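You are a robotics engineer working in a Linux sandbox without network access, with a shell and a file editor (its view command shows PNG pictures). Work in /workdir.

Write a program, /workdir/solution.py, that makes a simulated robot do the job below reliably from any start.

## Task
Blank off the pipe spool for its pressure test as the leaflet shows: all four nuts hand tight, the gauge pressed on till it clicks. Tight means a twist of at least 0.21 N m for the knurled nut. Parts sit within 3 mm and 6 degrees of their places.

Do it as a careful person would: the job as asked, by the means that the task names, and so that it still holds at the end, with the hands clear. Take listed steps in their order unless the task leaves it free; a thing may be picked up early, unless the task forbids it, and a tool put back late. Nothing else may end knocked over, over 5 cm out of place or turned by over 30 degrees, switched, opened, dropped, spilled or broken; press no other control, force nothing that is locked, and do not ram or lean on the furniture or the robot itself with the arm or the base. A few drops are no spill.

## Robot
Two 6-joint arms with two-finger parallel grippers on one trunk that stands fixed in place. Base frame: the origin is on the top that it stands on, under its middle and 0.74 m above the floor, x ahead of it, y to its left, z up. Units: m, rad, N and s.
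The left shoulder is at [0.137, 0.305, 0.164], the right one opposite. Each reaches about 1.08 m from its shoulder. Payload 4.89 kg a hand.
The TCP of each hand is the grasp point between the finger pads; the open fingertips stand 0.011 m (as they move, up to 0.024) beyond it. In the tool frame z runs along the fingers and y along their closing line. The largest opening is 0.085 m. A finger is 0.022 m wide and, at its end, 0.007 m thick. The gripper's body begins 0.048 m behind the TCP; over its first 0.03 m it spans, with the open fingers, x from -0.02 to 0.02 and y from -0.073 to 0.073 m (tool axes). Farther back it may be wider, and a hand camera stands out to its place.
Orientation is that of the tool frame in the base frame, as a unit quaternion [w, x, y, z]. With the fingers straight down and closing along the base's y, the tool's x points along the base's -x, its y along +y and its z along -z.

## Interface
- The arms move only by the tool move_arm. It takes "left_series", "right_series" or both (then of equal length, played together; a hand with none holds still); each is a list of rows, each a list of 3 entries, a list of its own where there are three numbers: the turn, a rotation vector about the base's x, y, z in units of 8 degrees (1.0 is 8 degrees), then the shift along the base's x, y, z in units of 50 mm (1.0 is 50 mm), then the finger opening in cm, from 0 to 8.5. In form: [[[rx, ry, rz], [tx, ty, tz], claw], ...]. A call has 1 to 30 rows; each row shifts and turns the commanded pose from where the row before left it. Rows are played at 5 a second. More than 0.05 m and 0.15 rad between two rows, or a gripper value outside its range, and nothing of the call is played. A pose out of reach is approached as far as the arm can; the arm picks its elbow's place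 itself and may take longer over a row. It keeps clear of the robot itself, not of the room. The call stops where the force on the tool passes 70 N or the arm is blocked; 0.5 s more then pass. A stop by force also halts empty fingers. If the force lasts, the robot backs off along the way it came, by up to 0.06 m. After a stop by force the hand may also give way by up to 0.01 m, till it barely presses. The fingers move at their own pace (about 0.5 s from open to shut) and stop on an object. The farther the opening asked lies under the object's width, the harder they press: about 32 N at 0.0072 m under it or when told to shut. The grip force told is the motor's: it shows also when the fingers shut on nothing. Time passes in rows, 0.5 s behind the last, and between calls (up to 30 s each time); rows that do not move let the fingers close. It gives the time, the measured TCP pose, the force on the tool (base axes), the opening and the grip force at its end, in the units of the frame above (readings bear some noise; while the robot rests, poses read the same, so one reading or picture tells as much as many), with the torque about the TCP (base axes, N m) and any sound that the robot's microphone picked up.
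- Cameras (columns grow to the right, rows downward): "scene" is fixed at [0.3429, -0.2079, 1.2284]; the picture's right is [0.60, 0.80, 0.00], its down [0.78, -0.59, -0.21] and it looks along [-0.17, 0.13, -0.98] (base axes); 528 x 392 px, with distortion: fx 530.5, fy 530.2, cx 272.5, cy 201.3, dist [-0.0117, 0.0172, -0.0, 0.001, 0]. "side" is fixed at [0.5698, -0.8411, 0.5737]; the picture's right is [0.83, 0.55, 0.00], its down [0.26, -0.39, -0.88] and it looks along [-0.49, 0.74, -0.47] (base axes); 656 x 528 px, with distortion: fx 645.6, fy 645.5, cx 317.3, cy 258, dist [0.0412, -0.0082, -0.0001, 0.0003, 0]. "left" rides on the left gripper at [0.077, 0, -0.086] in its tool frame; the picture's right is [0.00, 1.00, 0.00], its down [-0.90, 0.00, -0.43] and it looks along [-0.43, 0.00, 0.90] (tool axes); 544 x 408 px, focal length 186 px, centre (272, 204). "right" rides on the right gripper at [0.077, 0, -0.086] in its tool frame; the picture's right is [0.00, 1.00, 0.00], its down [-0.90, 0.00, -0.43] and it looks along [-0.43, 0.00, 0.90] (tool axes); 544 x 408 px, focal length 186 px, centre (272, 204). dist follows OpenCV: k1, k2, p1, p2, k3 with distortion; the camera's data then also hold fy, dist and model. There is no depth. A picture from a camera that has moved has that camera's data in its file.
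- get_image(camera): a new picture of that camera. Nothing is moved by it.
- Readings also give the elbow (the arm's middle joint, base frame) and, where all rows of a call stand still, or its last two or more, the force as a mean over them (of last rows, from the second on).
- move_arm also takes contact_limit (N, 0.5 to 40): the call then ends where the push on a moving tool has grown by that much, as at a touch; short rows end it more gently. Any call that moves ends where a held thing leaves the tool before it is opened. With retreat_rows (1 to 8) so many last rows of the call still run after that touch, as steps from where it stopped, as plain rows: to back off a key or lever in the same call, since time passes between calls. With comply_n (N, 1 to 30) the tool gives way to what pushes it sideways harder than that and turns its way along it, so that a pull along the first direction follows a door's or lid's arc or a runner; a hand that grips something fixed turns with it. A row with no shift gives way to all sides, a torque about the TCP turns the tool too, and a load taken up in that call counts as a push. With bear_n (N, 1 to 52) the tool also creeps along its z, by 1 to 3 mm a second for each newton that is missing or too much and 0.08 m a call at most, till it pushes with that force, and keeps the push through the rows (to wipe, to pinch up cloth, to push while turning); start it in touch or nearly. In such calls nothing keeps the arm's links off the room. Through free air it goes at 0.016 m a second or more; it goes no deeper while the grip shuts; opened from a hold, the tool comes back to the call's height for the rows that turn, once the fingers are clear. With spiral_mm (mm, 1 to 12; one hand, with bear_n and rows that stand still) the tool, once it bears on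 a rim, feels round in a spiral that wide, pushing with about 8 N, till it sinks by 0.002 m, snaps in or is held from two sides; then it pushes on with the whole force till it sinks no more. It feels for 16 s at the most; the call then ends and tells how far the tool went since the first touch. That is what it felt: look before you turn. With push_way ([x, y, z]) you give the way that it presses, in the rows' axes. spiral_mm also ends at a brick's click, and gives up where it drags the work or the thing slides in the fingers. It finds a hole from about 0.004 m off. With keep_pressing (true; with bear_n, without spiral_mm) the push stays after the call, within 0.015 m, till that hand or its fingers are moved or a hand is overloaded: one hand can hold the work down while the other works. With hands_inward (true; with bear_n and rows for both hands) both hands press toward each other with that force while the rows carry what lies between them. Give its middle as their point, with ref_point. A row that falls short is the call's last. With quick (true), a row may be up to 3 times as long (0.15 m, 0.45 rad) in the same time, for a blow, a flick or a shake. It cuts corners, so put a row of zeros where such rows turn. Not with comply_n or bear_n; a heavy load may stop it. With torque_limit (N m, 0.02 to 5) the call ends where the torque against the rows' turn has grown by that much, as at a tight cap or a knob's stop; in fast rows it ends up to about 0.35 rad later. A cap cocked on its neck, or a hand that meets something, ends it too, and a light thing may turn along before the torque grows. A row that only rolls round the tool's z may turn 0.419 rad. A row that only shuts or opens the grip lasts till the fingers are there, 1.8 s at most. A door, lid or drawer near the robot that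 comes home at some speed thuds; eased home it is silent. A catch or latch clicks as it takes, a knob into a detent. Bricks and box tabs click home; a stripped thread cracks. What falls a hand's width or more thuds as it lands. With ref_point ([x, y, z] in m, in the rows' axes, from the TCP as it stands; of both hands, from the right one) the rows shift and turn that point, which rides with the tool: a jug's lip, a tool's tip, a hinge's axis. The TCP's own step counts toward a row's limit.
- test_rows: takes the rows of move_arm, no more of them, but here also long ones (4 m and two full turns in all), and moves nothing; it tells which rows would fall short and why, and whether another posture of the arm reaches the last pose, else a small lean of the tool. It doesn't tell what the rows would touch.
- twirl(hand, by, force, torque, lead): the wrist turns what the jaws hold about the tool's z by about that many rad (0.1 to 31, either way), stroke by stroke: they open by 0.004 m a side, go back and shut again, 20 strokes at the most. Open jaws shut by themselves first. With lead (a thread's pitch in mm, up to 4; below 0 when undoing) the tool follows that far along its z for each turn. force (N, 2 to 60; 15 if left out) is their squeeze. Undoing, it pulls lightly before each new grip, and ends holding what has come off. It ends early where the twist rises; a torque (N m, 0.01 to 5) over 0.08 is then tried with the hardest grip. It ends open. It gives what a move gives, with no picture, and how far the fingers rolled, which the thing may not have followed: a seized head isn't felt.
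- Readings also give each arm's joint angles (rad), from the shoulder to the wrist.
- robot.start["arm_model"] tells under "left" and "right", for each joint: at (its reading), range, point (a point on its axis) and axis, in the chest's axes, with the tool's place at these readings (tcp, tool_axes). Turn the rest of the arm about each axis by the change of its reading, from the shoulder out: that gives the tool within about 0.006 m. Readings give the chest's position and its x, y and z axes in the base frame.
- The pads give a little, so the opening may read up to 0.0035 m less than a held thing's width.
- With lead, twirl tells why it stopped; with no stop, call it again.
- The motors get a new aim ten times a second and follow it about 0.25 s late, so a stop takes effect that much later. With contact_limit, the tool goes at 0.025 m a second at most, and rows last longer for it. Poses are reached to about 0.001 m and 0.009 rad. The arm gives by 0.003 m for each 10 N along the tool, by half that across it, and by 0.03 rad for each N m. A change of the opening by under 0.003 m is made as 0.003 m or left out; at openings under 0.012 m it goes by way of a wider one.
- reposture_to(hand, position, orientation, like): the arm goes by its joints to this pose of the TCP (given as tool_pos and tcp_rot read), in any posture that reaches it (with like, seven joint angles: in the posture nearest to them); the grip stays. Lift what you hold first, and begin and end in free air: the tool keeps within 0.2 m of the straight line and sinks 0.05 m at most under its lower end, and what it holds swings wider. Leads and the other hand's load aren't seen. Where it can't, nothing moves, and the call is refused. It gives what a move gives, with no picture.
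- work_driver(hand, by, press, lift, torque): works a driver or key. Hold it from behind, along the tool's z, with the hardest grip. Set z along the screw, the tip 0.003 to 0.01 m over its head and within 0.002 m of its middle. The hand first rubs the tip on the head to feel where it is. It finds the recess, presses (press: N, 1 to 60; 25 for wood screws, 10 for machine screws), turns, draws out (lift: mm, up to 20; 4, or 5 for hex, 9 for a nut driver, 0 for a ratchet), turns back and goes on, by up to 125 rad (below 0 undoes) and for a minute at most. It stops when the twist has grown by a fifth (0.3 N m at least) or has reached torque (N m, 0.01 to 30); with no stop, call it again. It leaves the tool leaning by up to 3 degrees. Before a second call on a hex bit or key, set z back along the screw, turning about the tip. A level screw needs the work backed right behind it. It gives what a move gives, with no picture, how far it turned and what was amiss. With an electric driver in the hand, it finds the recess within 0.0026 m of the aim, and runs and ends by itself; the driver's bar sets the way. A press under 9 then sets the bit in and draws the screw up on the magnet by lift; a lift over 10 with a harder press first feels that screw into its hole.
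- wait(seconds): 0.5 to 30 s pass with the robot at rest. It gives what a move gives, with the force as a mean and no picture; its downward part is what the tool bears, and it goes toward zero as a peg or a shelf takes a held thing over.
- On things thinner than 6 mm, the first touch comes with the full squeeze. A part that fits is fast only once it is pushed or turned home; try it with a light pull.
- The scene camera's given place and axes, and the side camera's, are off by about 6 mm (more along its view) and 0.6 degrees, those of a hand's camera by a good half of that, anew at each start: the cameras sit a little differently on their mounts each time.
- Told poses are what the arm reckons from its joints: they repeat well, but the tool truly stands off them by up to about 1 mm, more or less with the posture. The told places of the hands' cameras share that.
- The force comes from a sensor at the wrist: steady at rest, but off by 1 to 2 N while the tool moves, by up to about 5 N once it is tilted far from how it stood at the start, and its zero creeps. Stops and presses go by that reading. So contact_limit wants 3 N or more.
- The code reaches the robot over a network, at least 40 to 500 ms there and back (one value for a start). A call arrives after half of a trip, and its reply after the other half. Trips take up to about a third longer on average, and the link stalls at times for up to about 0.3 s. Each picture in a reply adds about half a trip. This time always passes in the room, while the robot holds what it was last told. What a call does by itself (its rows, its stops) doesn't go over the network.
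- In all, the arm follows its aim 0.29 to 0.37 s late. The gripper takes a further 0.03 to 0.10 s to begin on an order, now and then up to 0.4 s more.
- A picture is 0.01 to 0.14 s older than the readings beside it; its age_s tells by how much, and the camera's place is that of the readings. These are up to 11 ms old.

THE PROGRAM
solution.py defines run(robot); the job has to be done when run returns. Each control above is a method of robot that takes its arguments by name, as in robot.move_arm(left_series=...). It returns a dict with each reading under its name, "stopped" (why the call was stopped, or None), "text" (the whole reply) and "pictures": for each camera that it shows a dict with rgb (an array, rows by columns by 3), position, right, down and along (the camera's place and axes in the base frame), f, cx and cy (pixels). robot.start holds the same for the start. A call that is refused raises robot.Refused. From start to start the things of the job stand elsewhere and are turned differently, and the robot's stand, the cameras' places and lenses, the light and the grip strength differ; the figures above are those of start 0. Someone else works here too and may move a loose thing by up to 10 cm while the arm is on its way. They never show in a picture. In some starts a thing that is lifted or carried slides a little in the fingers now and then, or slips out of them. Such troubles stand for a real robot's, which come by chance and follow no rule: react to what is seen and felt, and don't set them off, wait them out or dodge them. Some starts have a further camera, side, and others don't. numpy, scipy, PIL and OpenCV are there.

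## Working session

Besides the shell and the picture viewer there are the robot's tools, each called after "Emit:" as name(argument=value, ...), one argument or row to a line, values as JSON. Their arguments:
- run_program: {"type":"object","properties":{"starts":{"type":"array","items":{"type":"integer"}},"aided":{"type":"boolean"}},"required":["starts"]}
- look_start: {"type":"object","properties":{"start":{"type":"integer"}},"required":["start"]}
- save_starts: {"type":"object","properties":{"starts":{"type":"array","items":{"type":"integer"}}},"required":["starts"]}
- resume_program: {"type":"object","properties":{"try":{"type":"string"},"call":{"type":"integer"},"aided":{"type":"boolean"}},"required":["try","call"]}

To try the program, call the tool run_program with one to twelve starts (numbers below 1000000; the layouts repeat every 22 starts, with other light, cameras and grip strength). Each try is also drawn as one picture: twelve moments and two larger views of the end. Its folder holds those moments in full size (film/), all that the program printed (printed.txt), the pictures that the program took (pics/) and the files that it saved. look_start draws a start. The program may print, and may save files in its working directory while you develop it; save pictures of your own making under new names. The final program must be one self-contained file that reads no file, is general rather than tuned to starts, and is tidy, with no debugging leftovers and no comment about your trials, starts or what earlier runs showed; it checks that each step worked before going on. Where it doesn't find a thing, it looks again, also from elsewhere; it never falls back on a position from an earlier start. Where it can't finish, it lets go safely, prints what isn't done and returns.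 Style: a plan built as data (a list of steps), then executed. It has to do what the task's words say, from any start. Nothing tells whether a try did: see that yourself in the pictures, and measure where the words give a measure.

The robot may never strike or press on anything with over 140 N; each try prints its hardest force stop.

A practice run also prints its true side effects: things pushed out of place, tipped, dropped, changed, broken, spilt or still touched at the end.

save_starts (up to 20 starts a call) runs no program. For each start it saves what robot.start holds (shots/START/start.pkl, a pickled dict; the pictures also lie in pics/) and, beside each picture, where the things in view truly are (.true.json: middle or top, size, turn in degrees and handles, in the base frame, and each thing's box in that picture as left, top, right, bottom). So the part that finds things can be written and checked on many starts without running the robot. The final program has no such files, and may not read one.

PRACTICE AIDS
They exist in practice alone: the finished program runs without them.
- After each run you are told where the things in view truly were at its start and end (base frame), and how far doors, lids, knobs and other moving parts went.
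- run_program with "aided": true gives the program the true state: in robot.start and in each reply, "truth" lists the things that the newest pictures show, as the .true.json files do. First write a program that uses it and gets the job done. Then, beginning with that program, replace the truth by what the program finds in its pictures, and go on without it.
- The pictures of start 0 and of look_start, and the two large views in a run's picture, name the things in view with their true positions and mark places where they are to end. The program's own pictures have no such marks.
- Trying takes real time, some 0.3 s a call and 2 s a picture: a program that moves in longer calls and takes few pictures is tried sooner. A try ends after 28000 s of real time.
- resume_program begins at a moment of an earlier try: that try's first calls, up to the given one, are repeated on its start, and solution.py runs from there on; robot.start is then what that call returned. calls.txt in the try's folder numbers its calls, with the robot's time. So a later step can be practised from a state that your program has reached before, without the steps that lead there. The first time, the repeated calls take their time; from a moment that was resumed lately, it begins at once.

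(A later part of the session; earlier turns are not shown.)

Emit:
run_program(
  starts=[0,1,2,5,7,8,14,12],
  aided=true,
)

```text
start 0: the program ran to its end; ended at 1736 s after 1133 calls; force stops 0; side effects: none; picture: runs/046_start0/film.png
truly, at the start (base frame, m): fibre gasket middle [0.035, -0.29, 0.018], turned 90.0 degrees; test cover middle [0.206, -0.312, 0.023], turned 111.0 degrees; thick washer middle [0.177, 0.087, 0.021], turned 90.0 degrees; thick washer middle [0.177, 0.149, 0.021], turned 90.0 degrees; thick washer middle [0.177, 0.211, 0.021], turned 90.0 degrees; thick washer middle [0.177, 0.273, 0.021], turned 90.0 degrees; knurled nut middle [0.124, 0.093, 0.02], turned 81.0 degrees; knurled nut middle [0.102, 0.162, 0.02], turned 101.0 degrees; knurled nut middle [0.061, 0.232, 0.02], turned 86.0 degrees; knurled nut middle [0.124, 0.217, 0.02], turned 63.0 degrees; pressure gauge middle [0.051, 0.15, 0.059], turned 90.0 degrees
truly, at the end (base frame, m): fibre gasket middle [0.101, -0.079, 0.083], turned 82.0 degrees; test cover middle [0.1, -0.08, 0.107], turned 179.0 degrees; thick washer middle [0.136, -0.045, 0.099], turned 172.0 degrees; thick washer middle [0.064, -0.115, 0.099], turned 150.0 degrees; thick washer middle [0.135, -0.116, 0.099], turned 159.0 degrees; thick washer middle [0.064, -0.045, 0.099], turned -29.0 degrees; knurled nut middle [0.135, -0.045, 0.123], turned 30.0 degrees; knurled nut middle [0.065, -0.115, 0.123], turned -35.0 degrees; knurled nut middle [0.135, -0.115, 0.123], turned 56.0 degrees; knurled nut middle [0.065, -0.045, 0.123], turned 95.0 degrees; pressure gauge middle [0.051, 0.15, 0.059], turned 90.0 degrees; leaflet middle [-0.215, -0.197, 0.133], turned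 73.0 degrees
put washer 2 on: the right arm was held up: stopped in row 14 (right hand): the held thing left the tool; the 
put washer 2 on: the fingers did not get the washer
put washer 2 on: the fingers did not get the washer
put washer 4 on: the fingers did not get the washer
put washer 4 on: the fingers did not get the washer
put washer 4 on: the fingers did not get the washer

start 1: the program ran to its end; ended at 1692 s after 959 calls; force stops 0; side effects: spool nut2 was dropped, not set down; spool nut1 was dropped, not set down; spool nut3 was dropped, not set down; picture: runs/046_start1/film.png
truly, at the start (base frame, m): fibre gasket middle [0.215, 0.29, 0.018], turned -90.0 degrees; test cover middle [0.044, 0.244, 0.023], turned -63.0 degrees; thick washer middle [0.073, -0.087, 0.021], turned -90.0 degrees; thick washer middle [0.073, -0.148, 0.021], turned -92.0 degrees; thick washer middle [0.073, -0.211, 0.021], turned -90.0 degrees; thick washer middle [0.073, -0.273, 0.021], turned -90.0 degrees; knurled nut middle [0.139, -0.092, 0.02], turned -90.0 degrees; knurled nut middle [0.148, -0.141, 0.02], turned -101.0 degrees; knurled nut middle [0.135, -0.211, 0.02], turned -69.0 degrees; knurled nut middle [0.137, -0.267, 0.02], turned -100.0 degrees; pressure gauge middle [0.199, -0.15, 0.059], turned -90.0 degrees; leaflet middle [0.424, -0.036, 0.133], turned -101.0 degrees
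truly, at the end (base frame, m): fibre gasket middle [0.15, 0.08, 0.083], turned -90.0 degrees; test cover middle [0.15, 0.08, 0.107], turned -90.0 degrees; thick washer middle [0.185, 0.115, 0.099], turned 44.0 degrees; thick washer middle [0.115, 0.045, 0.099], turned -63.0 degrees; thick washer middle [0.115, 0.115, 0.099], turned -167.0 degrees; thick washer middle [0.185, 0.044, 0.099], turned 145.0 degrees; knurled nut middle [0.185, 0.115, 0.123], turned 156.0 degrees; knurled nut middle [0.185, 0.045, 0.123], turned 52.0 degrees; knurled nut middle [0.115, 0.045, 0.123], turned 29.0 degrees; knurled nut middle [0.115, 0.115, 0.123], turned -143.0 degrees; pressure gauge middle [0.199, -0.15, 0.059], turned -90.0 degrees; leaflet middle [0.432, -0.038, 0.133], turned -98.0 degrees
put nut 4 on: the nut does not go on

start 2: the program ran to its end; ended at 5951 s after 2388 calls; force stops 0; side effects: none; picture: runs/046_start2/film.png
truly, at the start (base frame, m): fibre gasket middle [0.089, -0.286, 0.018], turned 90.0 degrees; test cover middle [0.255, -0.262, 0.023], turned 118.0 degrees; thick washer middle [0.227, 0.087, 0.021], turned 90.0 degrees; thick washer middle [0.227, 0.149, 0.021], turned 90.0 degrees; thick washer middle [0.186, 0.218, 0.011], turned 111.0 degrees; thick washer middle [0.227, 0.273, 0.021], turned 90.0 degrees; knurled nut middle [0.147, 0.102, 0.02], turned 89.0 degrees; knurled nut middle [0.161, 0.165, 0.02], turned 90.0 degrees; knurled nut middle [0.127, 0.223, 0.02], turned 89.0 degrees; knurled nut middle [0.15, 0.271, 0.02], turned 86.0 degrees; pressure gauge middle [0.101, 0.15, 0.059], turned 90.0 degrees
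truly, at the end (base frame, m): fibre gasket middle [0.15, -0.079, 0.083], turned 90.0 degrees; test cover middle [0.151, -0.081, 0.107], turned 90.0 degrees; thick washer middle [0.2, -0.046, 0.013], turned 34.0 degrees; thick washer middle [0.186, -0.045, 0.099], turned -30.0 degrees; thick washer middle [0.116, -0.115, 0.099], turned -179.0 degrees; thick washer middle [0.115, -0.045, 0.099], turned 26.0 degrees; knurled nut middle [0.115, -0.045, 0.123], turned 166.0 degrees; knurled nut middle [0.185, -0.045, 0.123], turned 130.0 degrees; knurled nut middle [0.115, -0.115, 0.123], turned -160.0 degrees; knurled nut middle [0.185, -0.115, 0.123], turned 91.0 degrees; pressure gauge middle [0.101, 0.15, 0.059], turned 90.0 degrees
put washer 1 on: the fingers did not get the washer
put washer 4 on: the washer is not where it was
put washer 4 on: the washer is not where it was
put washer 4 on: the washer is not where it was
put washer 4 on: the washer is not where it was
put washer 4 on: the washer is not where it was
put washer 4 on: the washer is not where it was
put washer 4 on: there is no room for the hand
FAILED put washer 4 on
put nut 1 on: the nut does not go on
put nut 3 on: the left arm was held up: stopped in row 3 (left hand): the held thing left the tool; the comman
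put nut 3 on: the nut is not upright
put nut 4 on: the nut is not where it was
put nut 4 on: the nut is not where it was
put nut 4 on: the fingers did not get the nut

start 5: the program ran to its end; ended at 1408 s after 895 calls; force stops 0; side effects: none; picture: runs/046_start5/film.png
truly, at the start (base frame, m): fibre gasket middle [0.219, 0.296, 0.018], turned -91.0 degrees; test cover middle [0.024, 0.289, 0.023], turned -95.0 degrees; thick washer middle [0.073, -0.087, 0.021], turned -90.0 degrees; thick washer middle [0.073, -0.149, 0.021], turned -90.0 degrees; thick washer middle [0.073, -0.211, 0.021], turned -90.0 degrees; knurled nut middle [0.132, -0.094, 0.02], turned -88.0 degrees; knurled nut middle [0.153, -0.161, 0.02], turned -85.0 degrees; knurled nut middle [0.147, -0.223, 0.02], turned -78.0 degrees; knurled nut middle [0.133, -0.273, 0.02], turned -90.0 degrees; pressure gauge middle [0.199, -0.15, 0.059], turned -90.0 degrees; leaflet middle [0.419, 0.118, 0.133], turned -87.0 degrees
truly, at the end (base frame, m): fibre gasket middle [0.15, 0.079, 0.083], turned -90.0 degrees; test cover middle [0.15, 0.081, 0.107], turned -90.0 degrees; thick washer middle [0.115, 0.116, 0.099], turned 171.0 degrees; thick washer middle [0.186, 0.045, 0.099], turned 112.0 degrees; thick washer middle [0.185, 0.115, 0.099], turned -102.0 degrees; thick washer middle [0.115, 0.045, 0.099], turned -103.0 degrees; knurled nut middle [0.185, 0.115, 0.123], turned 128.0 degrees; knurled nut middle [0.115, 0.045, 0.123], turned 135.0 degrees; knurled nut middle [0.115, 0.115, 0.123], turned -161.0 degrees; knurled nut middle [0.185, 0.045, 0.123], turned 137.0 degrees; pressure gauge middle [0.199, -0.15, 0.059], turned -90.0 degrees; leaflet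 middle [0.419, 0.118, 0.133], turned -87.0 degrees
put nut 2 on: there is no room for the hand

start 7: the program ran to its end; ended at 2121 s after 1153 calls; force stops 0; side effects: none; picture: runs/046_start7/film.png
truly, at the start (base frame, m): fibre gasket middle [0.035, -0.297, 0.018], turned 93.0 degrees; test cover middle [0.205, -0.217, 0.023], turned 104.0 degrees; thick washer middle [0.177, 0.087, 0.021], turned 90.0 degrees; thick washer middle [0.177, 0.149, 0.021], turned 90.0 degrees; thick washer middle [0.152, 0.211, 0.011], turned 88.0 degrees; thick washer middle [0.177, 0.273, 0.021], turned 90.0 degrees; knurled nut middle [0.106, 0.103, 0.02], turned 91.0 degrees; knurled nut middle [0.127, 0.162, 0.02], turned 79.0 degrees; knurled nut middle [0.057, 0.228, 0.02], turned 90.0 degrees; knurled nut middle [0.129, 0.259, 0.02], turned 88.0 degrees; pressure gauge middle [0.051, 0.15, 0.059], turned 90.0 degrees
truly, at the end (base frame, m): fibre gasket middle [0.099, -0.08, 0.083], turned 100.0 degrees; test cover middle [0.1, -0.081, 0.107], turned 90.0 degrees; thick washer middle [0.136, -0.044, 0.099], turned -123.0 degrees; thick washer middle [0.132, -0.034, 0.013], turned 145.0 degrees; thick washer middle [0.065, -0.044, 0.099], turned -180.0 degrees; thick washer middle [0.065, -0.116, 0.099], turned -46.0 degrees; knurled nut middle [0.065, -0.045, 0.123], turned -111.0 degrees; knurled nut middle [0.136, -0.115, 0.123], turned -118.0 degrees; knurled nut middle [0.135, -0.045, 0.123], turned -107.0 degrees; knurled nut middle [0.065, -0.115, 0.123], turned -144.0 degrees; pressure gauge middle [0.051, 0.15, 0.059], turned 90.0 degrees; leaflet middle [-0.18, -0.051, 0.133], turned 92.0 degrees
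put the cover on: the cover is not where it was
put washer 2 on: the right arm was held up: stopped in row 8 (right hand): the held thing left the tool; the c
put washer 4 on: there is no room for the hand
put washer 4 on: there is no room for the hand
put washer 4 on: there is no room for the hand
put washer 4 on: there is no room for the hand
put washer 4 on: there is no room for the hand
put washer 4 on: there is no room for the hand
put washer 4 on: there is no room for the hand
FAILED put washer 4 on

start 8: the program ran to its end; ended at 2995 s after 1349 calls; force stops 0; side effects: none; picture: runs/046_start8/film.png
truly, at the start (base frame, m): fibre gasket middle [0.215, 0.29, 0.018], turned -90.0 degrees; test cover middle [0.018, 0.237, 0.023], turned -107.0 degrees; thick washer middle [0.073, -0.087, 0.021], turned -90.0 degrees; thick washer middle [0.122, -0.204, 0.011], turned -98.0 degrees; thick washer middle [0.073, -0.211, 0.021], turned -90.0 degrees; thick washer middle [0.073, -0.273, 0.021], turned -90.0 degrees; knurled nut middle [0.144, -0.089, 0.02], turned -94.0 degrees; knurled nut middle [0.152, -0.155, 0.02], turned -78.0 degrees; knurled nut middle [0.19, -0.235, 0.02], turned -106.0 degrees; knurled nut middle [0.123, -0.264, 0.02], turned -94.0 degrees; pressure gauge middle [0.199, -0.15, 0.059], turned -90.0 degrees; leaflet middle [0.451, 0.073, 0.133], turned -109.0 degrees
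truly, at the end (base frame, m): test cover middle [0.15, 0.081, 0.107], turned -90.0 degrees; thick washer middle [0.115, 0.116, 0.099], turned 150.0 degrees; thick washer middle [0.185, 0.116, 0.099], turned 55.0 degrees; thick washer middle [0.185, 0.045, 0.099], turned 116.0 degrees; thick washer middle [0.115, 0.045, 0.099], turned 36.0 degrees; knurled nut middle [0.132, 0.029, 0.025], turned -176.0 degrees; knurled nut middle [0.185, 0.115, 0.123], turned 175.0 degrees; knurled nut middle [0.115, 0.045, 0.123], turned -163.0 degrees; knurled nut middle [0.115, 0.115, 0.123], turned -13.0 degrees; pressure gauge middle [0.199, -0.15, 0.059], turned -90.0 degrees; leaflet middle [0.451, 0.073, 0.133], turned -109.0 degrees
put washer 1 on: the fingers did not get the washer
put nut 4 on: there is no room for the hand
put nut 4 on: there is no room for the hand
put nut 4 on: there is no room for the hand
put nut 4 on: there is no room for the hand
put nut 4 on: there is no room for the hand
put nut 4 on: there is no room for the hand
put nut 4 on: there is no room for the hand
FAILED put nut 4 on

start 14: the program ran to its end; ended at 4988 s after 1965 calls; force stops 0; side effects: pressed on pressure bench with the arm or base; picture: runs/046_start14/film.png
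truly, at the start (base frame, m): fibre gasket middle [0.085, -0.29, 0.018], turned 90.0 degrees; test cover middle [0.279, -0.276, 0.023], turned 71.0 degrees; thick washer middle [0.206, 0.092, 0.016], turned 80.0 degrees; thick washer middle [0.227, 0.149, 0.021], turned 90.0 degrees; thick washer middle [0.227, 0.211, 0.021], turned 90.0 degrees; thick washer middle [0.206, 0.267, 0.016], turned 103.0 degrees; knurled nut middle [0.147, 0.101, 0.02], turned 96.0 degrees; knurled nut middle [0.18, 0.165, 0.02], turned 94.0 degrees; knurled nut middle [0.116, 0.255, 0.02], turned 74.0 degrees; knurled nut middle [0.169, 0.215, 0.02], turned 98.0 degrees; pressure gauge middle [0.101, 0.15, 0.059], turned 90.0 degrees
truly, at the end (base frame, m): fibre gasket middle [0.15, -0.079, 0.083], turned 90.0 degrees; test cover middle [0.151, -0.08, 0.107], turned 90.0 degrees; thick washer middle [-0.306, 0.174, 0.015], turned 3.0 degrees; thick washer middle [0.185, -0.044, 0.099], turned 74.0 degrees; thick washer middle [0.115, -0.044, 0.099], turned 42.0 degrees; thick washer middle [0.115, -0.115, 0.099], turned -68.0 degrees; knurled nut middle [0.115, -0.045, 0.123], turned 44.0 degrees; knurled nut middle [0.185, -0.045, 0.123], turned 95.0 degrees; knurled nut middle [0.115, -0.115, 0.123], turned 147.0 degrees; knurled nut middle [0.185, -0.115, 0.123], turned 105.0 degrees; pressure gauge middle [0.101, 0.15, 0.059], turned 90.0 degrees; leaflet middle [-0.186, -0.067, 0.133], turned 98.0 degrees
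put washer 4 on: the washer is not where it was
put washer 4 on: the washer is not where it was
put washer 4 on: the washer is not where it was
put washer 4 on: the washer is not where it was
put washer 4 on: the washer is not where it was
put washer 4 on: there is no room for the hand
put washer 4 on: the washer is not where it was
FAILED put washer 4 on
put nut 1 on: the left arm was held up: stopped in row 10 (left hand): the arm was blocked (upper arm on somet
get clear: the left arm was held up: it fell short

start 12: the program ran to its end; ended at 2560 s after 1185 calls; force stops 0; side effects: none; picture: runs/046_start12/film.png
truly, at the start (base frame, m): fibre gasket middle [0.22, 0.286, 0.018], turned -89.0 degrees; test cover middle [0.016, 0.265, 0.023], turned -125.0 degrees; thick washer middle [0.073, -0.087, 0.021], turned -90.0 degrees; thick washer middle [0.073, -0.149, 0.021], turned -90.0 degrees; thick washer middle [0.073, -0.211, 0.021], turned -90.0 degrees; thick washer middle [0.073, -0.273, 0.021], turned -90.0 degrees; knurled nut middle [0.12, -0.088, 0.02], turned -88.0 degrees; knurled nut middle [0.125, -0.145, 0.02], turned -104.0 degrees; knurled nut middle [0.152, -0.2, 0.02], turned -75.0 degrees; knurled nut middle [0.192, -0.256, 0.02], turned -83.0 degrees; pressure gauge middle [0.199, -0.15, 0.059], turned -90.0 degrees; leaflet middle [0.475, 0.161, 0.133], turned -106.0 degrees
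truly, at the end (base frame, m): fibre gasket middle [0.15, 0.079, 0.083], turned -85.0 degrees; test cover middle [0.15, 0.081, 0.107], turned -90.0 degrees; thick washer middle [0.186, 0.116, 0.099], turned 29.0 degrees; thick washer middle [0.115, 0.045, 0.099], turned -85.0 degrees; thick washer middle [0.186, 0.045, 0.099], turned -34.0 degrees; thick washer middle [0.115, 0.116, 0.099], turned -166.0 degrees; knurled nut middle [0.115, 0.045, 0.123], turned -174.0 degrees; knurled nut middle [0.115, 0.115, 0.123], turned -151.0 degrees; knurled nut middle [0.185, 0.115, 0.123], turned -30.0 degrees; knurled nut middle [0.185, 0.045, 0.123], turned -121.0 degrees; pressure gauge middle [0.199, -0.15, 0.059], turned -90.0 degrees; leaflet middle [0.475, 0.161, 0.133], turned -106.0 degrees
put washer 3 on: the fingers did not get the washer
put washer 4 on: the fingers did not get the washer
put nut 1 on: the nut is not where it was
put nut 2 on: the right arm was held up: it fell short
get clear: the right arm was held up: it fell short
```

```bash
cd /workdir && ls runs | tail -12 && wc -l src/*.py && tail -60 runs/046_start14/say.txt | cut -c1-220
```

```text
042_start100
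043_start105
044_start105
045_start100
046_start0
046_start1
046_start12
046_start14
046_start2
046_start5
046_start7
046_start8
    61 src/a_head.py
   175 src/b_shapes.py
   314 src/b_vision.py
   322 src/c_arm.py
   755 src/d_job.py
   170 src/x_aided.py
     8 src/x_bias.py
    67 src/x_dev.py
    48 src/x_drop.py
     4 src/x_g.py
     8 src/x_h.py
    23 src/x_inj.py
    48 src/x_many.py
    15 src/x_res.py
    18 src/x_t1.py
     3 src/x_tmp.py
    16 src/x_twice.py
  2055 total
4286/4161   scan #261 2.9s nut(0.1459 0.1000 0.0249 t0 y-0 s0.41)
4286/4162   close nut(0.1459 0.1000 0.0249 t0 y-0 s0.41) err [-0.1  0.  -0.1] true tilt 0 yaw 103.0
4296/4171   feel 0.0481 True [0.1451 0.1001 0.0558] y-0.39 l0 [-0.5  0.6  2.2]
4302/4177   slide [ 0.0508 -0.021   0.    ] [0.1955 0.08   0.0558] y-0.39 l0 [ 0.0047  0.0031 -0.    ] [-3.4  1.2  6.8] clock: 4302.2 left_tool_pos: [-0.1094, 0.7568, 0.6455] left_tcp_rot: [-0.001, 0.
4303/4178   dragged 2.7s nut(0.1968 0.0791 0.0249 t0 y-0 s0.41)
4328/4202   scan #264 3.3s nut(0.1965 0.0794 0.0249 t0 y-0 s0.36) peg(0.2266 0.0867 0.0161 t0 y0 s0.39)
4328/4202   close nut(0.1965 0.0794 0.0249 t0 y-0 s0.36) err [-0.5 -0.6 -0.1] true tilt 0 yaw 103.0
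4338/4208   feel 0.0399 False [0.1962 0.0794 0.0393] y0.26 l0 [-0.5  1.2  1.4]
4339/4209   grip 0.022 0.03
4346/4217   held #265 [-0.  -0.1 13.9] tw -0 s0.32 err [-0.7  0.5 -0.6] true tilt 0 yaw 44.0
4350/4221   feel 0.1305 True [ 0.1142 -0.0445  0.1419] y-0.78 l0 [-1.1  0.4  1.5]
4351/4222   feel 0.1459 True [ 0.1142 -0.0445  0.1419] y-0.78 l0 [-0.9  1.2  1.2]
4352/4223   grip 0.041 0.0408
4357/4228   shows #266 True nut(0.1134 -0.0445 0.1292 t0 y0 s0.29) err [-0.4 -0.1  0.6] true tilt 0 yaw 44.0
4357/4228 put nut 4 on
4370/4279   scan #268 39.4s gauge(0.1001 0.1489 0.0785 t0 y-0 s0.29) peg(0.2270 0.0863 0.0160 t0 y0 s0.41) peg(0.2264 0.2728 0.0160 t0 y0 s0.32) peg(0.2265 0.1490 0.0160 t0 y0 s0.32)
4410/4305   scan #270 3.6s
4459/4367   scan #272 36.3s
4533/4442   scan #274 38.6s gauge(0.1003 0.1493 0.0785 t0 y0 s0.33) peg(0.2272 0.0862 0.0160 t0 y0 s0.42) peg(0.2266 0.2732 0.0160 t0 y0 s0.37) peg(0.2267 0.1482 0.0160 t0 y0 s0.33)
4575/4465   scan #276 3.3s
4623/4526   scan #278 36.1s
4682/4560   scan #281 3.2s nut(0.1575 0.0124 0.0150 t64 y154 s0.10)
4682/4560   close nut(0.1575 0.0124 0.0150 t64 y154 s0.10) err [-0.5 -0.6 -4.2] true tilt 108 yaw 40.0
4694/4568   feel 0.0474 True [0.1588 0.0122 0.0559] y-1.57 l0 [1.6 1.8 2.6]
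4698/4571   slide [0.    0.025 0.   ] [0.1581 0.0378 0.0573] y-1.57 l-0 [-0.0014 -0.0042  0.    ] [1.6 1.3 3.9] clock: 4697.8 left_tool_pos: [0.1581, 0.0378, 0.0573] left_tcp_rot: [0.002, 0.70
4699/4572   dragged 2.0s nut(0.1580 0.0381 0.0150 t64 y154 s0.10)
4719/4589   scan #284 3.3s nut(0.1647 0.0303 0.0071 t180 y180 s0.28)
4719/4589   close nut(0.1647 0.0303 0.0071 t180 y180 s0.28) err [ 0.7 -0.7  0.1] true tilt 180 yaw 69.0
4734/4598   feel 0.0258 False [0.1662 0.0376 0.0261] y-1.75 l-30 [ 1.8 -1.4  2.1]
4736/4599   grip 0.022 0.0291
4763/4635   feel 0.0042 True [ 0.181  -0.2482  0.0456] y-2.99 l60 [-0.6  3.3 -1.3]
4764/4636   grip 0.041 0.0408
4788/4657   scan #287 3.5s nut(0.1982 -0.2350 0.0150 t90 y7 s0.24)
4788/4657   close nut(0.1982 -0.2350 0.0150 t90 y7 s0.24) err [0.3 0.4 0. ] true tilt 90 yaw 99.0
4800/4667   feel 0.046 True [ 0.1979 -0.2352  0.0532] y-2.75 l-0 [1.5 0.9 2.8]
4805/4672   slide [-0.0389 -0.0389  0.    ] [ 0.1609 -0.2732  0.0532] y-2.75 l0 [ 0.0023 -0.0016  0.    ] [3.  1.4 5.8] clock: 4805.4 left_tool_pos: [0.1609, -0.2732, 0.0532] left_tcp_rot: [-0.001, 0.
4806/4673   dragged 2.8s nut(0.1606 -0.2732 0.0150 t90 y7 s0.24)
4831/4693   scan #290 3.0s nut(0.1625 -0.2682 0.0150 t90 y8 s0.21)
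4831/4693   close nut(0.1625 -0.2682 0.0150 t90 y8 s0.21) err [-0.4  0.2  0. ] true tilt 90 yaw 100.0
4845/4700   feel 0.0286 False [ 0.1684 -0.2679  0.0282] y-3.01 l-25 [ 2.7 -0.7  2.9]
4847/4701   grip 0.022 0.0288
4863/4720   feel 0.0099 True [ 0.2335 -0.298   0.0283] y-0.50 l-25 [0.7 0.4 1.8]
4864/4721   grip 0.041 0.0413
4885/4737   scan #293 2.7s nut(0.2393 -0.3002 0.0149 t90 y139 s0.17)
4885/4737   close nut(0.2393 -0.3002 0.0149 t90 y139 s0.17) err [ 1.7  0.4 -0.1] true tilt 90 yaw -119.0
4901/4744   feel 0.0279 False [ 0.2328 -0.2967  0.0278] y-0.51 l-30 [0.  0.8 0.7]
4902/4745   grip 0.022 0.0288
4926/4771   feel 0.0065 True [ 0.1868 -0.2688  0.0313] y-2.98 l59 [-0.4  3.  -1.1]
4927/4772   grip 0.041 0.0413
4954/4791   scan #296 3.3s nut(0.1995 -0.2671 0.0169 t0 y-1 s0.39)
4954/4791   close nut(0.1995 -0.2671 0.0169 t0 y-1 s0.39) err [ 0.5 -0.1 -0.1] true tilt 0 yaw 173.0
4964/4796   feel 0.0319 False [ 0.1998 -0.2674  0.0316] y-2.60 l0 [1.4 0.8 1.9]
4965/4796   grip 0.022 0.0296
4972/4803   held #297 [ 0.   0.1 14.7] tw 0 s0.24 err [ 0.6  0.1 -0.1] true tilt 0 yaw 106.0
4976/4806   feel 0.1313 True [ 0.1856 -0.1153  0.1428] y-3.77 l0 [1.9 0.  1.9]
4977/4807   feel 0.1468 True [ 0.1856 -0.1153  0.1428] y-3.77 l0 [1.6 0.8 1.8]
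4979/4808   grip 0.041 0.0408
4984/4811   shows #298 True nut(0.1857 -0.1156 0.1277 t0 y-0 s0.39) err [ 0.6 -0.5  0.6] true tilt 0 yaw 105.0
4984/4811 stand clear
4985/4812   grip 0.0688 0.0688
```

```bash
cd /workdir && cat src/a_head.py src/c_arm.py
```

```text
"""Blank off a pipe spool: gasket, cover, four washers, four nuts, gauge.

PLAN, at the end, lists the steps.  Each one checks its result and is tried again if that is not right.
The parts are found by laying their outlines on the edges in the hand cameras' pictures, and put on by touch.
Each side of the bench is served by the arm from the other side, which has the room to turn its hand there.

Units: m, rad, N.  Places are in the base frame unless a comment says otherwise.
"""
from contextlib import contextmanager
from copy import copy
from dataclasses import dataclass, field, replace
from itertools import groupby, product

import cv2
import numpy as np
from scipy.ndimage import maximum_filter
from scipy.spatial.transform import Rotation

UP = np.array([0.0, 0.0, 1.0])
TAU = 2 * np.pi


class Trouble(Exception):
    """A step did not turn out as it should."""


def spin(vector):
    return Rotation.from_rotvec(vector).as_matrix()


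def turn_between(first, second):
    return Rotation.from_matrix(second @ first.T).as_rotvec()


def tipping(axis):
    """The shortest turn that takes the vertical to this axis."""
    about = np.cross(UP, axis)
    size = np.linalg.norm(about)
    return about * (np.arctan2(size, axis[2]) / size if size > 1e-9 else 0.0)


def angle_between(first, second):
    return float(np.arctan2(np.linalg.norm(np.cross(first, second)), first @ second))


def heading(angle):
    return np.array([np.cos(angle), np.sin(angle), 0.0])


def wrap(angle, period=TAU):
    return (angle + period / 2) % period - period / 2


def at_height(point, z):
    return np.array([point[0], point[1], z])


def apart(first, second):
    """Distance seen from above."""
    return float(np.hypot(first[0] - second[0], first[1] - second[1]))



# ---------------------------------------------------------------- the arms

FINGERS_DOWN = np.diag([-1.0, 1.0, -1.0])
CAMERA = np.array([0.077, 0.0, -0.086])   # in the tool frame
WIDE_OPEN = 0.085
WRIST_RANGE = 2.85
LANE_X, LANE_Y = 0.17, 0.2                # over this lane the hand may turn any way
BAY_X, BAY_FLARE = (-0.05, 0.27), 0.35    # the hand keeps to this funnel where it can
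LEVELS = (0.17, 0.205, 0.24, 0.3)         # heights at which the hand travels
NO_LOAD = np.zeros((0, 3))

# The bench and the robot's own trunk as upright obstacles: x, y, radius, top, lean (x for each metre up).
FIXTURES = [(0.0, 0.0, 9.0, -0.001, 0.0), (0.06, -0.42, 0.088, 0.25, 0.0), (0.06, 0.42, 0.088, 0.25, 0.0),
            (0.019, 0.0, 0.022, 0.75, -0.194), (0.0, 0.0, 0.05, 0.06, 0.0), (0.0, 0.0, 0.032, 0.097, 0.0),
            (0.047, 0.0, 0.026, 0.097, 0.0), (0.063, -0.0165, 0.01, 0.097, 0.0), (0.063, 0.0165, 0.01, 0.097, 0.0),
            (-0.07, 0.0, 0.035, 0.11, 0.0)]


def finger_reach(gap):
    """How far the fingertips stand beyond the TCP at this opening."""
    return np.sqrt(0.0575 ** 2 - (0.037 - (WIDE_OPEN - gap) / 2) ** 2) - 0.033


def hand_balls(gap):
    """The hand as balls in the tool frame: x, y, z, radius."""
    tip = finger_reach(gap)
    balls = [(0.082, 0.0, -0.098, 0.028), (0.05, 0.0, -0.11, 0.025), (0.0, 0.0, -0.25, 0.06)]
    balls += [(0.0, 0.0, z, 0.043) for z in (-0.10, -0.14, -0.19)]
    for side in (-1, 1):
        for back, radius in ((0.004, 0.004), (0.012, 0.0045), (0.022, 0.006)):
            balls += [(x, side * (gap / 2 + radius), tip - back, radius)
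                      for x in (radius - 0.011, 0.0, 0.011 - radius)]
        balls += [(0.0, side * (gap / 2 + 0.012), tip - 0.036, 0.013),
                  (0.0, side * (gap / 2 + 0.018), tip - 0.055, 0.017),
                  (0.0, side * (gap / 4 + 0.033), -0.066, 0.02),
                  (0.0, side * (0.051 + gap / 12), -0.064 - gap / 4, 0.013)]
        balls += [(x, side * (0.013 + share * (gap / 2 - 0.0055)), -0.0775 + share * (tip + 0.033), 0.007)
                  for x in (-0.013, 0.013) for share in (0.4, 0.7, 1.0)]
    return np.array(balls)


def clearance(points, posts):
    """The distance of each point from the nearest obstacle."""
    x, y, z = np.moveaxis(points, -1, 0)[..., None]
    px, py, radius, top, lean = np.array(FIXTURES + list(posts)).T
    beside, above = np.hypot(x - px - lean * z, y - py) - radius, z - top
    return np.where((beside > 0) & (above > 0), np.hypot(beside, above), np.maximum(beside, above)).min(axis=-1)


def room(points, discs):
    """Seen from above: the distance of each point from the nearest of these discs (x, y, radius)."""
    return (np.hypot(points[:, :1] - discs[:, 0], points[:, 1:2] - discs[:, 1]) - discs[:, 2]).min(1, initial=1.0)


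def crowding(gaps):
    """A cost that grows as distances shrink."""
    return float(np.exp(-np.maximum(gaps, -0.03) / 0.005).sum())


@dataclass
class Pose:
    """A pose of the TCP; the yaw is not wrapped, so it also tells the wrist's winding."""
    pos: np.ndarray
    yaw: float
    lean: np.ndarray = field(default_factory=lambda: np.zeros(3))

    @property
    def rot(self):
        return spin(self.lean) @ spin(UP * self.yaw) @ FINGERS_DOWN

    @property
    def eye(self):
        return self.pos + self.rot @ CAMERA

    def shifted(self, by):
        return replace(self, pos=self.pos + by)

    def at(self, z):
        return replace(self, pos=at_height(self.pos, z))

    def steps_to(self, goal, stride=0.045, swing=0.135):
        turn = abs(goal.yaw - self.yaw) + np.linalg.norm(goal.lean - self.lean)
        count = int(np.ceil(max(np.linalg.norm(goal.pos - self.pos) / stride, turn / swing, 1e-6)))
        return [Pose(self.pos + (goal.pos - self.pos) * t, self.yaw + (goal.yaw - self.yaw) * t,
                     self.lean + (goal.lean - self.lean) * t)
                for t in np.arange(1, count + 1) / count]


class Arm:
    """One arm: its readings and its moves."""

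    JOINTS = [0, 1, 3, 4, 5, 6]

    def __init__(self, robot, side):
        self.robot, self.side = robot, side
        model = robot.start["arm_model"][side]
        chest = np.array(robot.start["chest position"])
        self.zero = np.array(model["at"])[self.JOINTS]
        self.pivots = np.array(model["point"])[self.JOINTS] + chest
        axes = np.array(model["axis"])[self.JOINTS]
        self.axes = axes / np.linalg.norm(axes, axis=1)[:, None]
        self.tool = np.array(model["tcp"]) + chest, np.array(model["tool_axes"]).T
        self.sense = np.sign(self.axes[0, 2])
        self.works_on = -int(np.sign(self.pivots[0, 1]))      # the far side of the bench: +1 left, -1 right
        self.lens = np.zeros(6)         # how its camera sits on the mount; zero until that is learnt
        self.spool = None               # where this arm reckons the spool to be
        self.load = NO_LOAD             # points of what it holds, in the tool frame
        self.claw = WIDE_OPEN
        self.read(robot.start)
        self.aim = self.pose

    def read(self, reply):
        def get(name):
            return np.array(reply[f"{self.side}_{name}"], float)

        self.text = reply["text"]
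        self.joints = get("joint angles")[self.JOINTS]
        self.force, self.torque = get("ft_force"), get("ft_torque")
        self.gap = float(get("finger_gap"))
        rot = Rotation.from_quat(np.roll(get("tcp_rot"), -1)).as_matrix()
        self.pose = self.as_pose(get("tool_pos"), rot, self.joints)

    def look(self):
        picture = self.robot.get_image(camera=self.side)["pictures"][self.side]
        hand = hand_balls(self.gap)
        hand[:, :3] = self.pose.pos + hand[:, :3] @ self.pose.rot.T
        return View(picture, self.lens, hand)

    # Geometry

    def as_pose(self, pos, rot, joints):
        lean = tipping(-rot[:, 2])
        level = spin(-lean) @ rot @ FINGERS_DOWN
        wound = self.sense * (joints[0] - joints[5])
        return Pose(pos, wound + wrap(np.arctan2(level[1, 0], level[0, 0]) - wound), lean)

    def pose_at(self, joints):
        rot, shift = np.eye(3), np.zeros(3)
        for pivot, axis, change in zip(self.pivots, self.axes, joints - self.zero):
            step = spin(axis * change)
            shift, rot = shift + rot @ (pivot - step @ pivot), rot @ step
        return self.as_pose(rot @ self.tool[0] + shift, rot @ self.tool[1], joints)

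    def bearing(self, pos):
        """The way that the arm points when its wrist is over this place."""
        way = pos[:2] - self.pivots[0, :2]
        return np.arctan2(way[1], way[0]) - self.sense * np.arcsin(min(1, 0.134 / np.hypot(*way)))

    def yaws(self, pos, first=0.0, step=0.13):
        """Of the yaws that lie whole steps from the first, those that the wrist allows over this place."""
        low, high = self.bearing(pos) - WRIST_RANGE + 0.1, self.bearing(pos) + WRIST_RANGE - 0.1
        return np.arange(low + (first - low) % step, high, step)

    def wrist(self, pos, rot):
        """The middles of the three housings between the forearm and the hand."""
        last = pos - 0.242 * rot[:, 2]
        across = heading(self.bearing(last) + TAU / 4)
        outward = np.cross(rot[:, 2], across)
        second = last - 0.1 * outward / (np.linalg.norm(outward) + 1e-9)
        return last, second, second - self.sense * 0.127 * across

    @contextmanager
    def unladen(self):
        """Reckon for a while as if the hand were empty."""
        load, self.load = self.load, NO_LOAD
        try:
            yield
        finally:
            self.load = load

    def gaps(self, poses, claw, posts):
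        """For each part of the hand, its load and the wrist: the least free distance over these poses."""
        hand = hand_balls(claw)
        carried = np.vstack([hand[:, :3], self.load])
        sizes = np.concatenate([hand[:, 3], np.zeros(len(self.load)), [0.05] * 3])
        points = np.array([np.vstack([pose.pos + carried @ rot.T, *self.wrist(pose.pos, rot)])
                           for pose in poses for rot in [pose.rot]])
        inside = np.minimum(points[..., 0] - BAY_X[0], BAY_X[1] - points[..., 0]) + BAY_FLARE * points[..., 2] - sizes
        return np.minimum(clearance(points, posts) - sizes, np.maximum(inside + 0.01, 0.008 + 0.05 * inside)).min(0)

    def route(self, goal, claw, posts):
        """Up, across (straight or by the lane) and down: the legs, or None if no way is free."""
        def on_lane(pose):
            return replace(pose, pos=np.array([LANE_X, np.clip(pose.pos[1], -LANE_Y, LANE_Y), pose.pos[2]]))

        rated = []
        for level in LEVELS:
            first, last = self.aim.at(max(level, self.aim.pos[2])), goal.at(max(level, goal.pos[2]))
            for legs in ([first, last], [first, on_lane(first), on_lane(last), last]):
                poses = [pose for a, b in zip(legs, legs[1:]) for pose in a.steps_to(b, 0.02, 0.25)]
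                gaps = self.gaps(poses, max(claw, self.gap), posts)
                if gaps.min() > 0 and all(abs(pose.yaw - self.bearing(self.wrist(pose.pos, pose.rot)[0]))
                                          < WRIST_RANGE + 0.1 for pose in poses):
                    rated.append((crowding(gaps) + 0.02 * len(self.path([*legs, goal])), [*legs, goal]))
        return next((legs for _, legs in sorted(rated, key=lambda pair: pair[0])[:4] if self.reaches(legs)), None)

    # Moves

    def rows(self, poses, claws):
        return {self.side + "_series": [[(turn_between(a.rot, b.rot) / np.radians(8)).tolist(),
                                         ((b.pos - a.pos) / 0.05).tolist(), round(100 * float(claw), 3)]
                                        for a, b, claw in zip([self.aim, *poses], poses, claws)]}

    def path(self, goals, stride=0.045, swing=0.135):
        return [pose for a, b in zip([self.aim, *goals], goals) for pose in a.steps_to(b, stride, swing)]

    def reaches(self, goals):
        poses = self.path(goals, 0.2, 0.9)[:30]
        return "fall short" not in self.robot.test_rows(**self.rows(poses, [self.claw] * len(poses)))["text"]

    def play(self, poses, claws=None, **guards):
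        """Go through the poses; tell why the arm stopped early, if it did."""
        claws = [self.claw] * len(poses) if claws is None else claws
        for first in range(0, len(poses), 30):
            part = slice(first, first + 30)
            reply = self.robot.move_arm(**self.rows(poses[part], claws[part]), **guards)
            self.read(reply)
            start, self.aim, self.claw = self.aim, poses[part][-1], claws[part][-1]
            if reply["stopped"]:
                self.aim = self.stopped_at(start, self.aim)
                return reply["stopped"]
        return None

    def stopped_at(self, start, goal):
        """Where the aim is left when a straight move is cut short."""
        way = goal.pos - start.pos
        share = np.clip((self.pose.pos - start.pos) @ way / max(way @ way, 1e-12), 0, 1)
        pos = start.pos + share * way
        if np.linalg.norm(pos - self.pose.pos) > 0.003:
            return self.pose
        still = abs(goal.yaw - start.yaw) < 1e-6
        return Pose(pos, goal.yaw if still else self.pose.yaw, start.lean + share * (goal.lean - start.lean))

    def move(self, *goals, claw=None):
        """Go through free air by straight legs; more slowly with a load."""
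        poses = self.path(goals, 0.03 if len(self.load) else 0.045)
        stop = self.play(poses, None if claw is None else [claw] * len(poses))
        miss, twist = self.pose.pos - self.aim.pos, self.pose.yaw - self.aim.yaw
        tilt = self.pose.lean - self.aim.lean
        self.aim = Pose(self.aim.pos + miss - 0.7 * np.clip(miss, -0.0007, 0.0007),
                        self.aim.yaw + twist - 0.8 * np.clip(twist, -0.008, 0.008),
                        self.aim.lean + tilt - 0.8 * np.clip(tilt, -0.008, 0.008))
        if stop or np.linalg.norm(miss) > 0.012:
            raise Trouble(f"the {self.side} arm was held up: {stop or 'it fell short'}")

    def settle(self, goal):
        """Go to the goal, and take out most of what the arm then misses it by."""
        self.move(goal)
        for _ in range(2):
            miss = at_height(goal.pos - self.pose.pos, 0.0)
            if np.linalg.norm(miss) > 0.0007:
                self.move(self.aim.shifted(0.5 * miss))

    def feel(self, height, limit, stride=0.005):
        """Go straight up or down to this height, or until the hand touches; tell whether it did."""
        stop = self.play(self.aim.steps_to(self.aim.at(height), stride), contact_limit=limit)
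        if abs(self.pose.pos[2] - self.aim.pos[2]) > 0.008:
            self.aim = self.pose
            raise Trouble(f"the {self.side} arm fell short")
        return bool(stop)

    def wiggle(self, near, far):
        """Bear down lightly and circle outward, so that a hole finds its pin; then let it sink."""
        centre = self.aim
        circle = [centre.shifted(radius * heading(step * TAU / 8))
                  for step, radius in enumerate(np.linspace(near, far, 28))]
        self.play([*circle, centre, centre], bear_n=3.0, push_way=[0, 0, -1])
        self.aim = self.pose
        self.play([self.aim] * 11, bear_n=4.0, push_way=[0, 0, -1], comply_n=1.5)
        self.aim = self.pose

    def slide(self, way):
        """Bear down, and go this far across."""
        self.play([self.aim] * 5 + self.aim.steps_to(self.aim.shifted(way), 0.003),
                  bear_n=6.0, push_way=[0, 0, -1], contact_limit=15.0)
        self.aim = self.pose

    def grip(self, claw):
        self.play([self.aim], [claw])

    def travel(self, goal, claw, posts):
        legs = self.route(goal, claw, posts)
        if legs is None:
            raise Trouble(f"the {self.side} arm finds no free way")
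        if legs[0].pos[2] > self.aim.pos[2] + 0.01 and claw > self.claw:
            self.move(legs[0])
        self.move(*legs, claw=claw)

    def lift(self, posts, rise):
        """Straight up by the rise, then away from what stands close by, then up to travelling height."""
        def cost(legs):
            return 10 * apart(legs[0].pos, legs[1].pos) + sum(
                crowding(self.gaps(a.steps_to(b, 0.015), self.gap, posts)) for a, b in zip(legs, legs[1:]))

        clear = self.aim.shifted(rise * UP)
        shifts = [np.zeros(3)] + [size * heading(step * TAU / 8) for size in (0.02, 0.04, 0.06) for step in range(8)]
        ways = sorted(([clear, aside, aside.at(max(aside.pos[2] + 0.03, LEVELS[0]))]
                       for shift in shifts for aside in [clear.shifted(shift + rise * UP)]), key=cost)
        self.move(*next((legs for legs in ways[:4] if self.reaches(legs)), [clear.at(ways[0][2].pos[2])]))

    def swing(self, *postures):
        """Go by the joints through upright postures (base, shoulder, elbow, roll)."""
        poses, joints = [self.aim], self.joints
        for base, shoulder, elbow, roll in postures:
            goal = np.array([base, shoulder, elbow, shoulder + elbow, np.pi / 2, roll])
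            count = int(np.abs(goal - joints).max() / 0.055) + 1
            for t in np.arange(1, count + 1) / count:
                poses += poses[-1].steps_to(self.pose_at(joints + (goal - joints) * t), 0.049)
            joints = goal
        stop = self.play(poses[1:])
        if stop:
            raise Trouble(f"the {self.side} arm was held up: {stop}")

    def leave(self):
        """Swing out, high up, so that the shoulder leaves the bench to the other arm."""
        self.move(self.aim.at(max(self.aim.pos[2], 0.3)))
        self.swing((min(self.joints[0], 0.9), 0.0, 0.8, self.joints[5]), (-2.4, 0.0, 0.7, 0.0))

    def enter(self):
        self.swing((0.0, 0.0, 0.9, 0.0), (0.8, 0.0, 1.2, 0.8))
```

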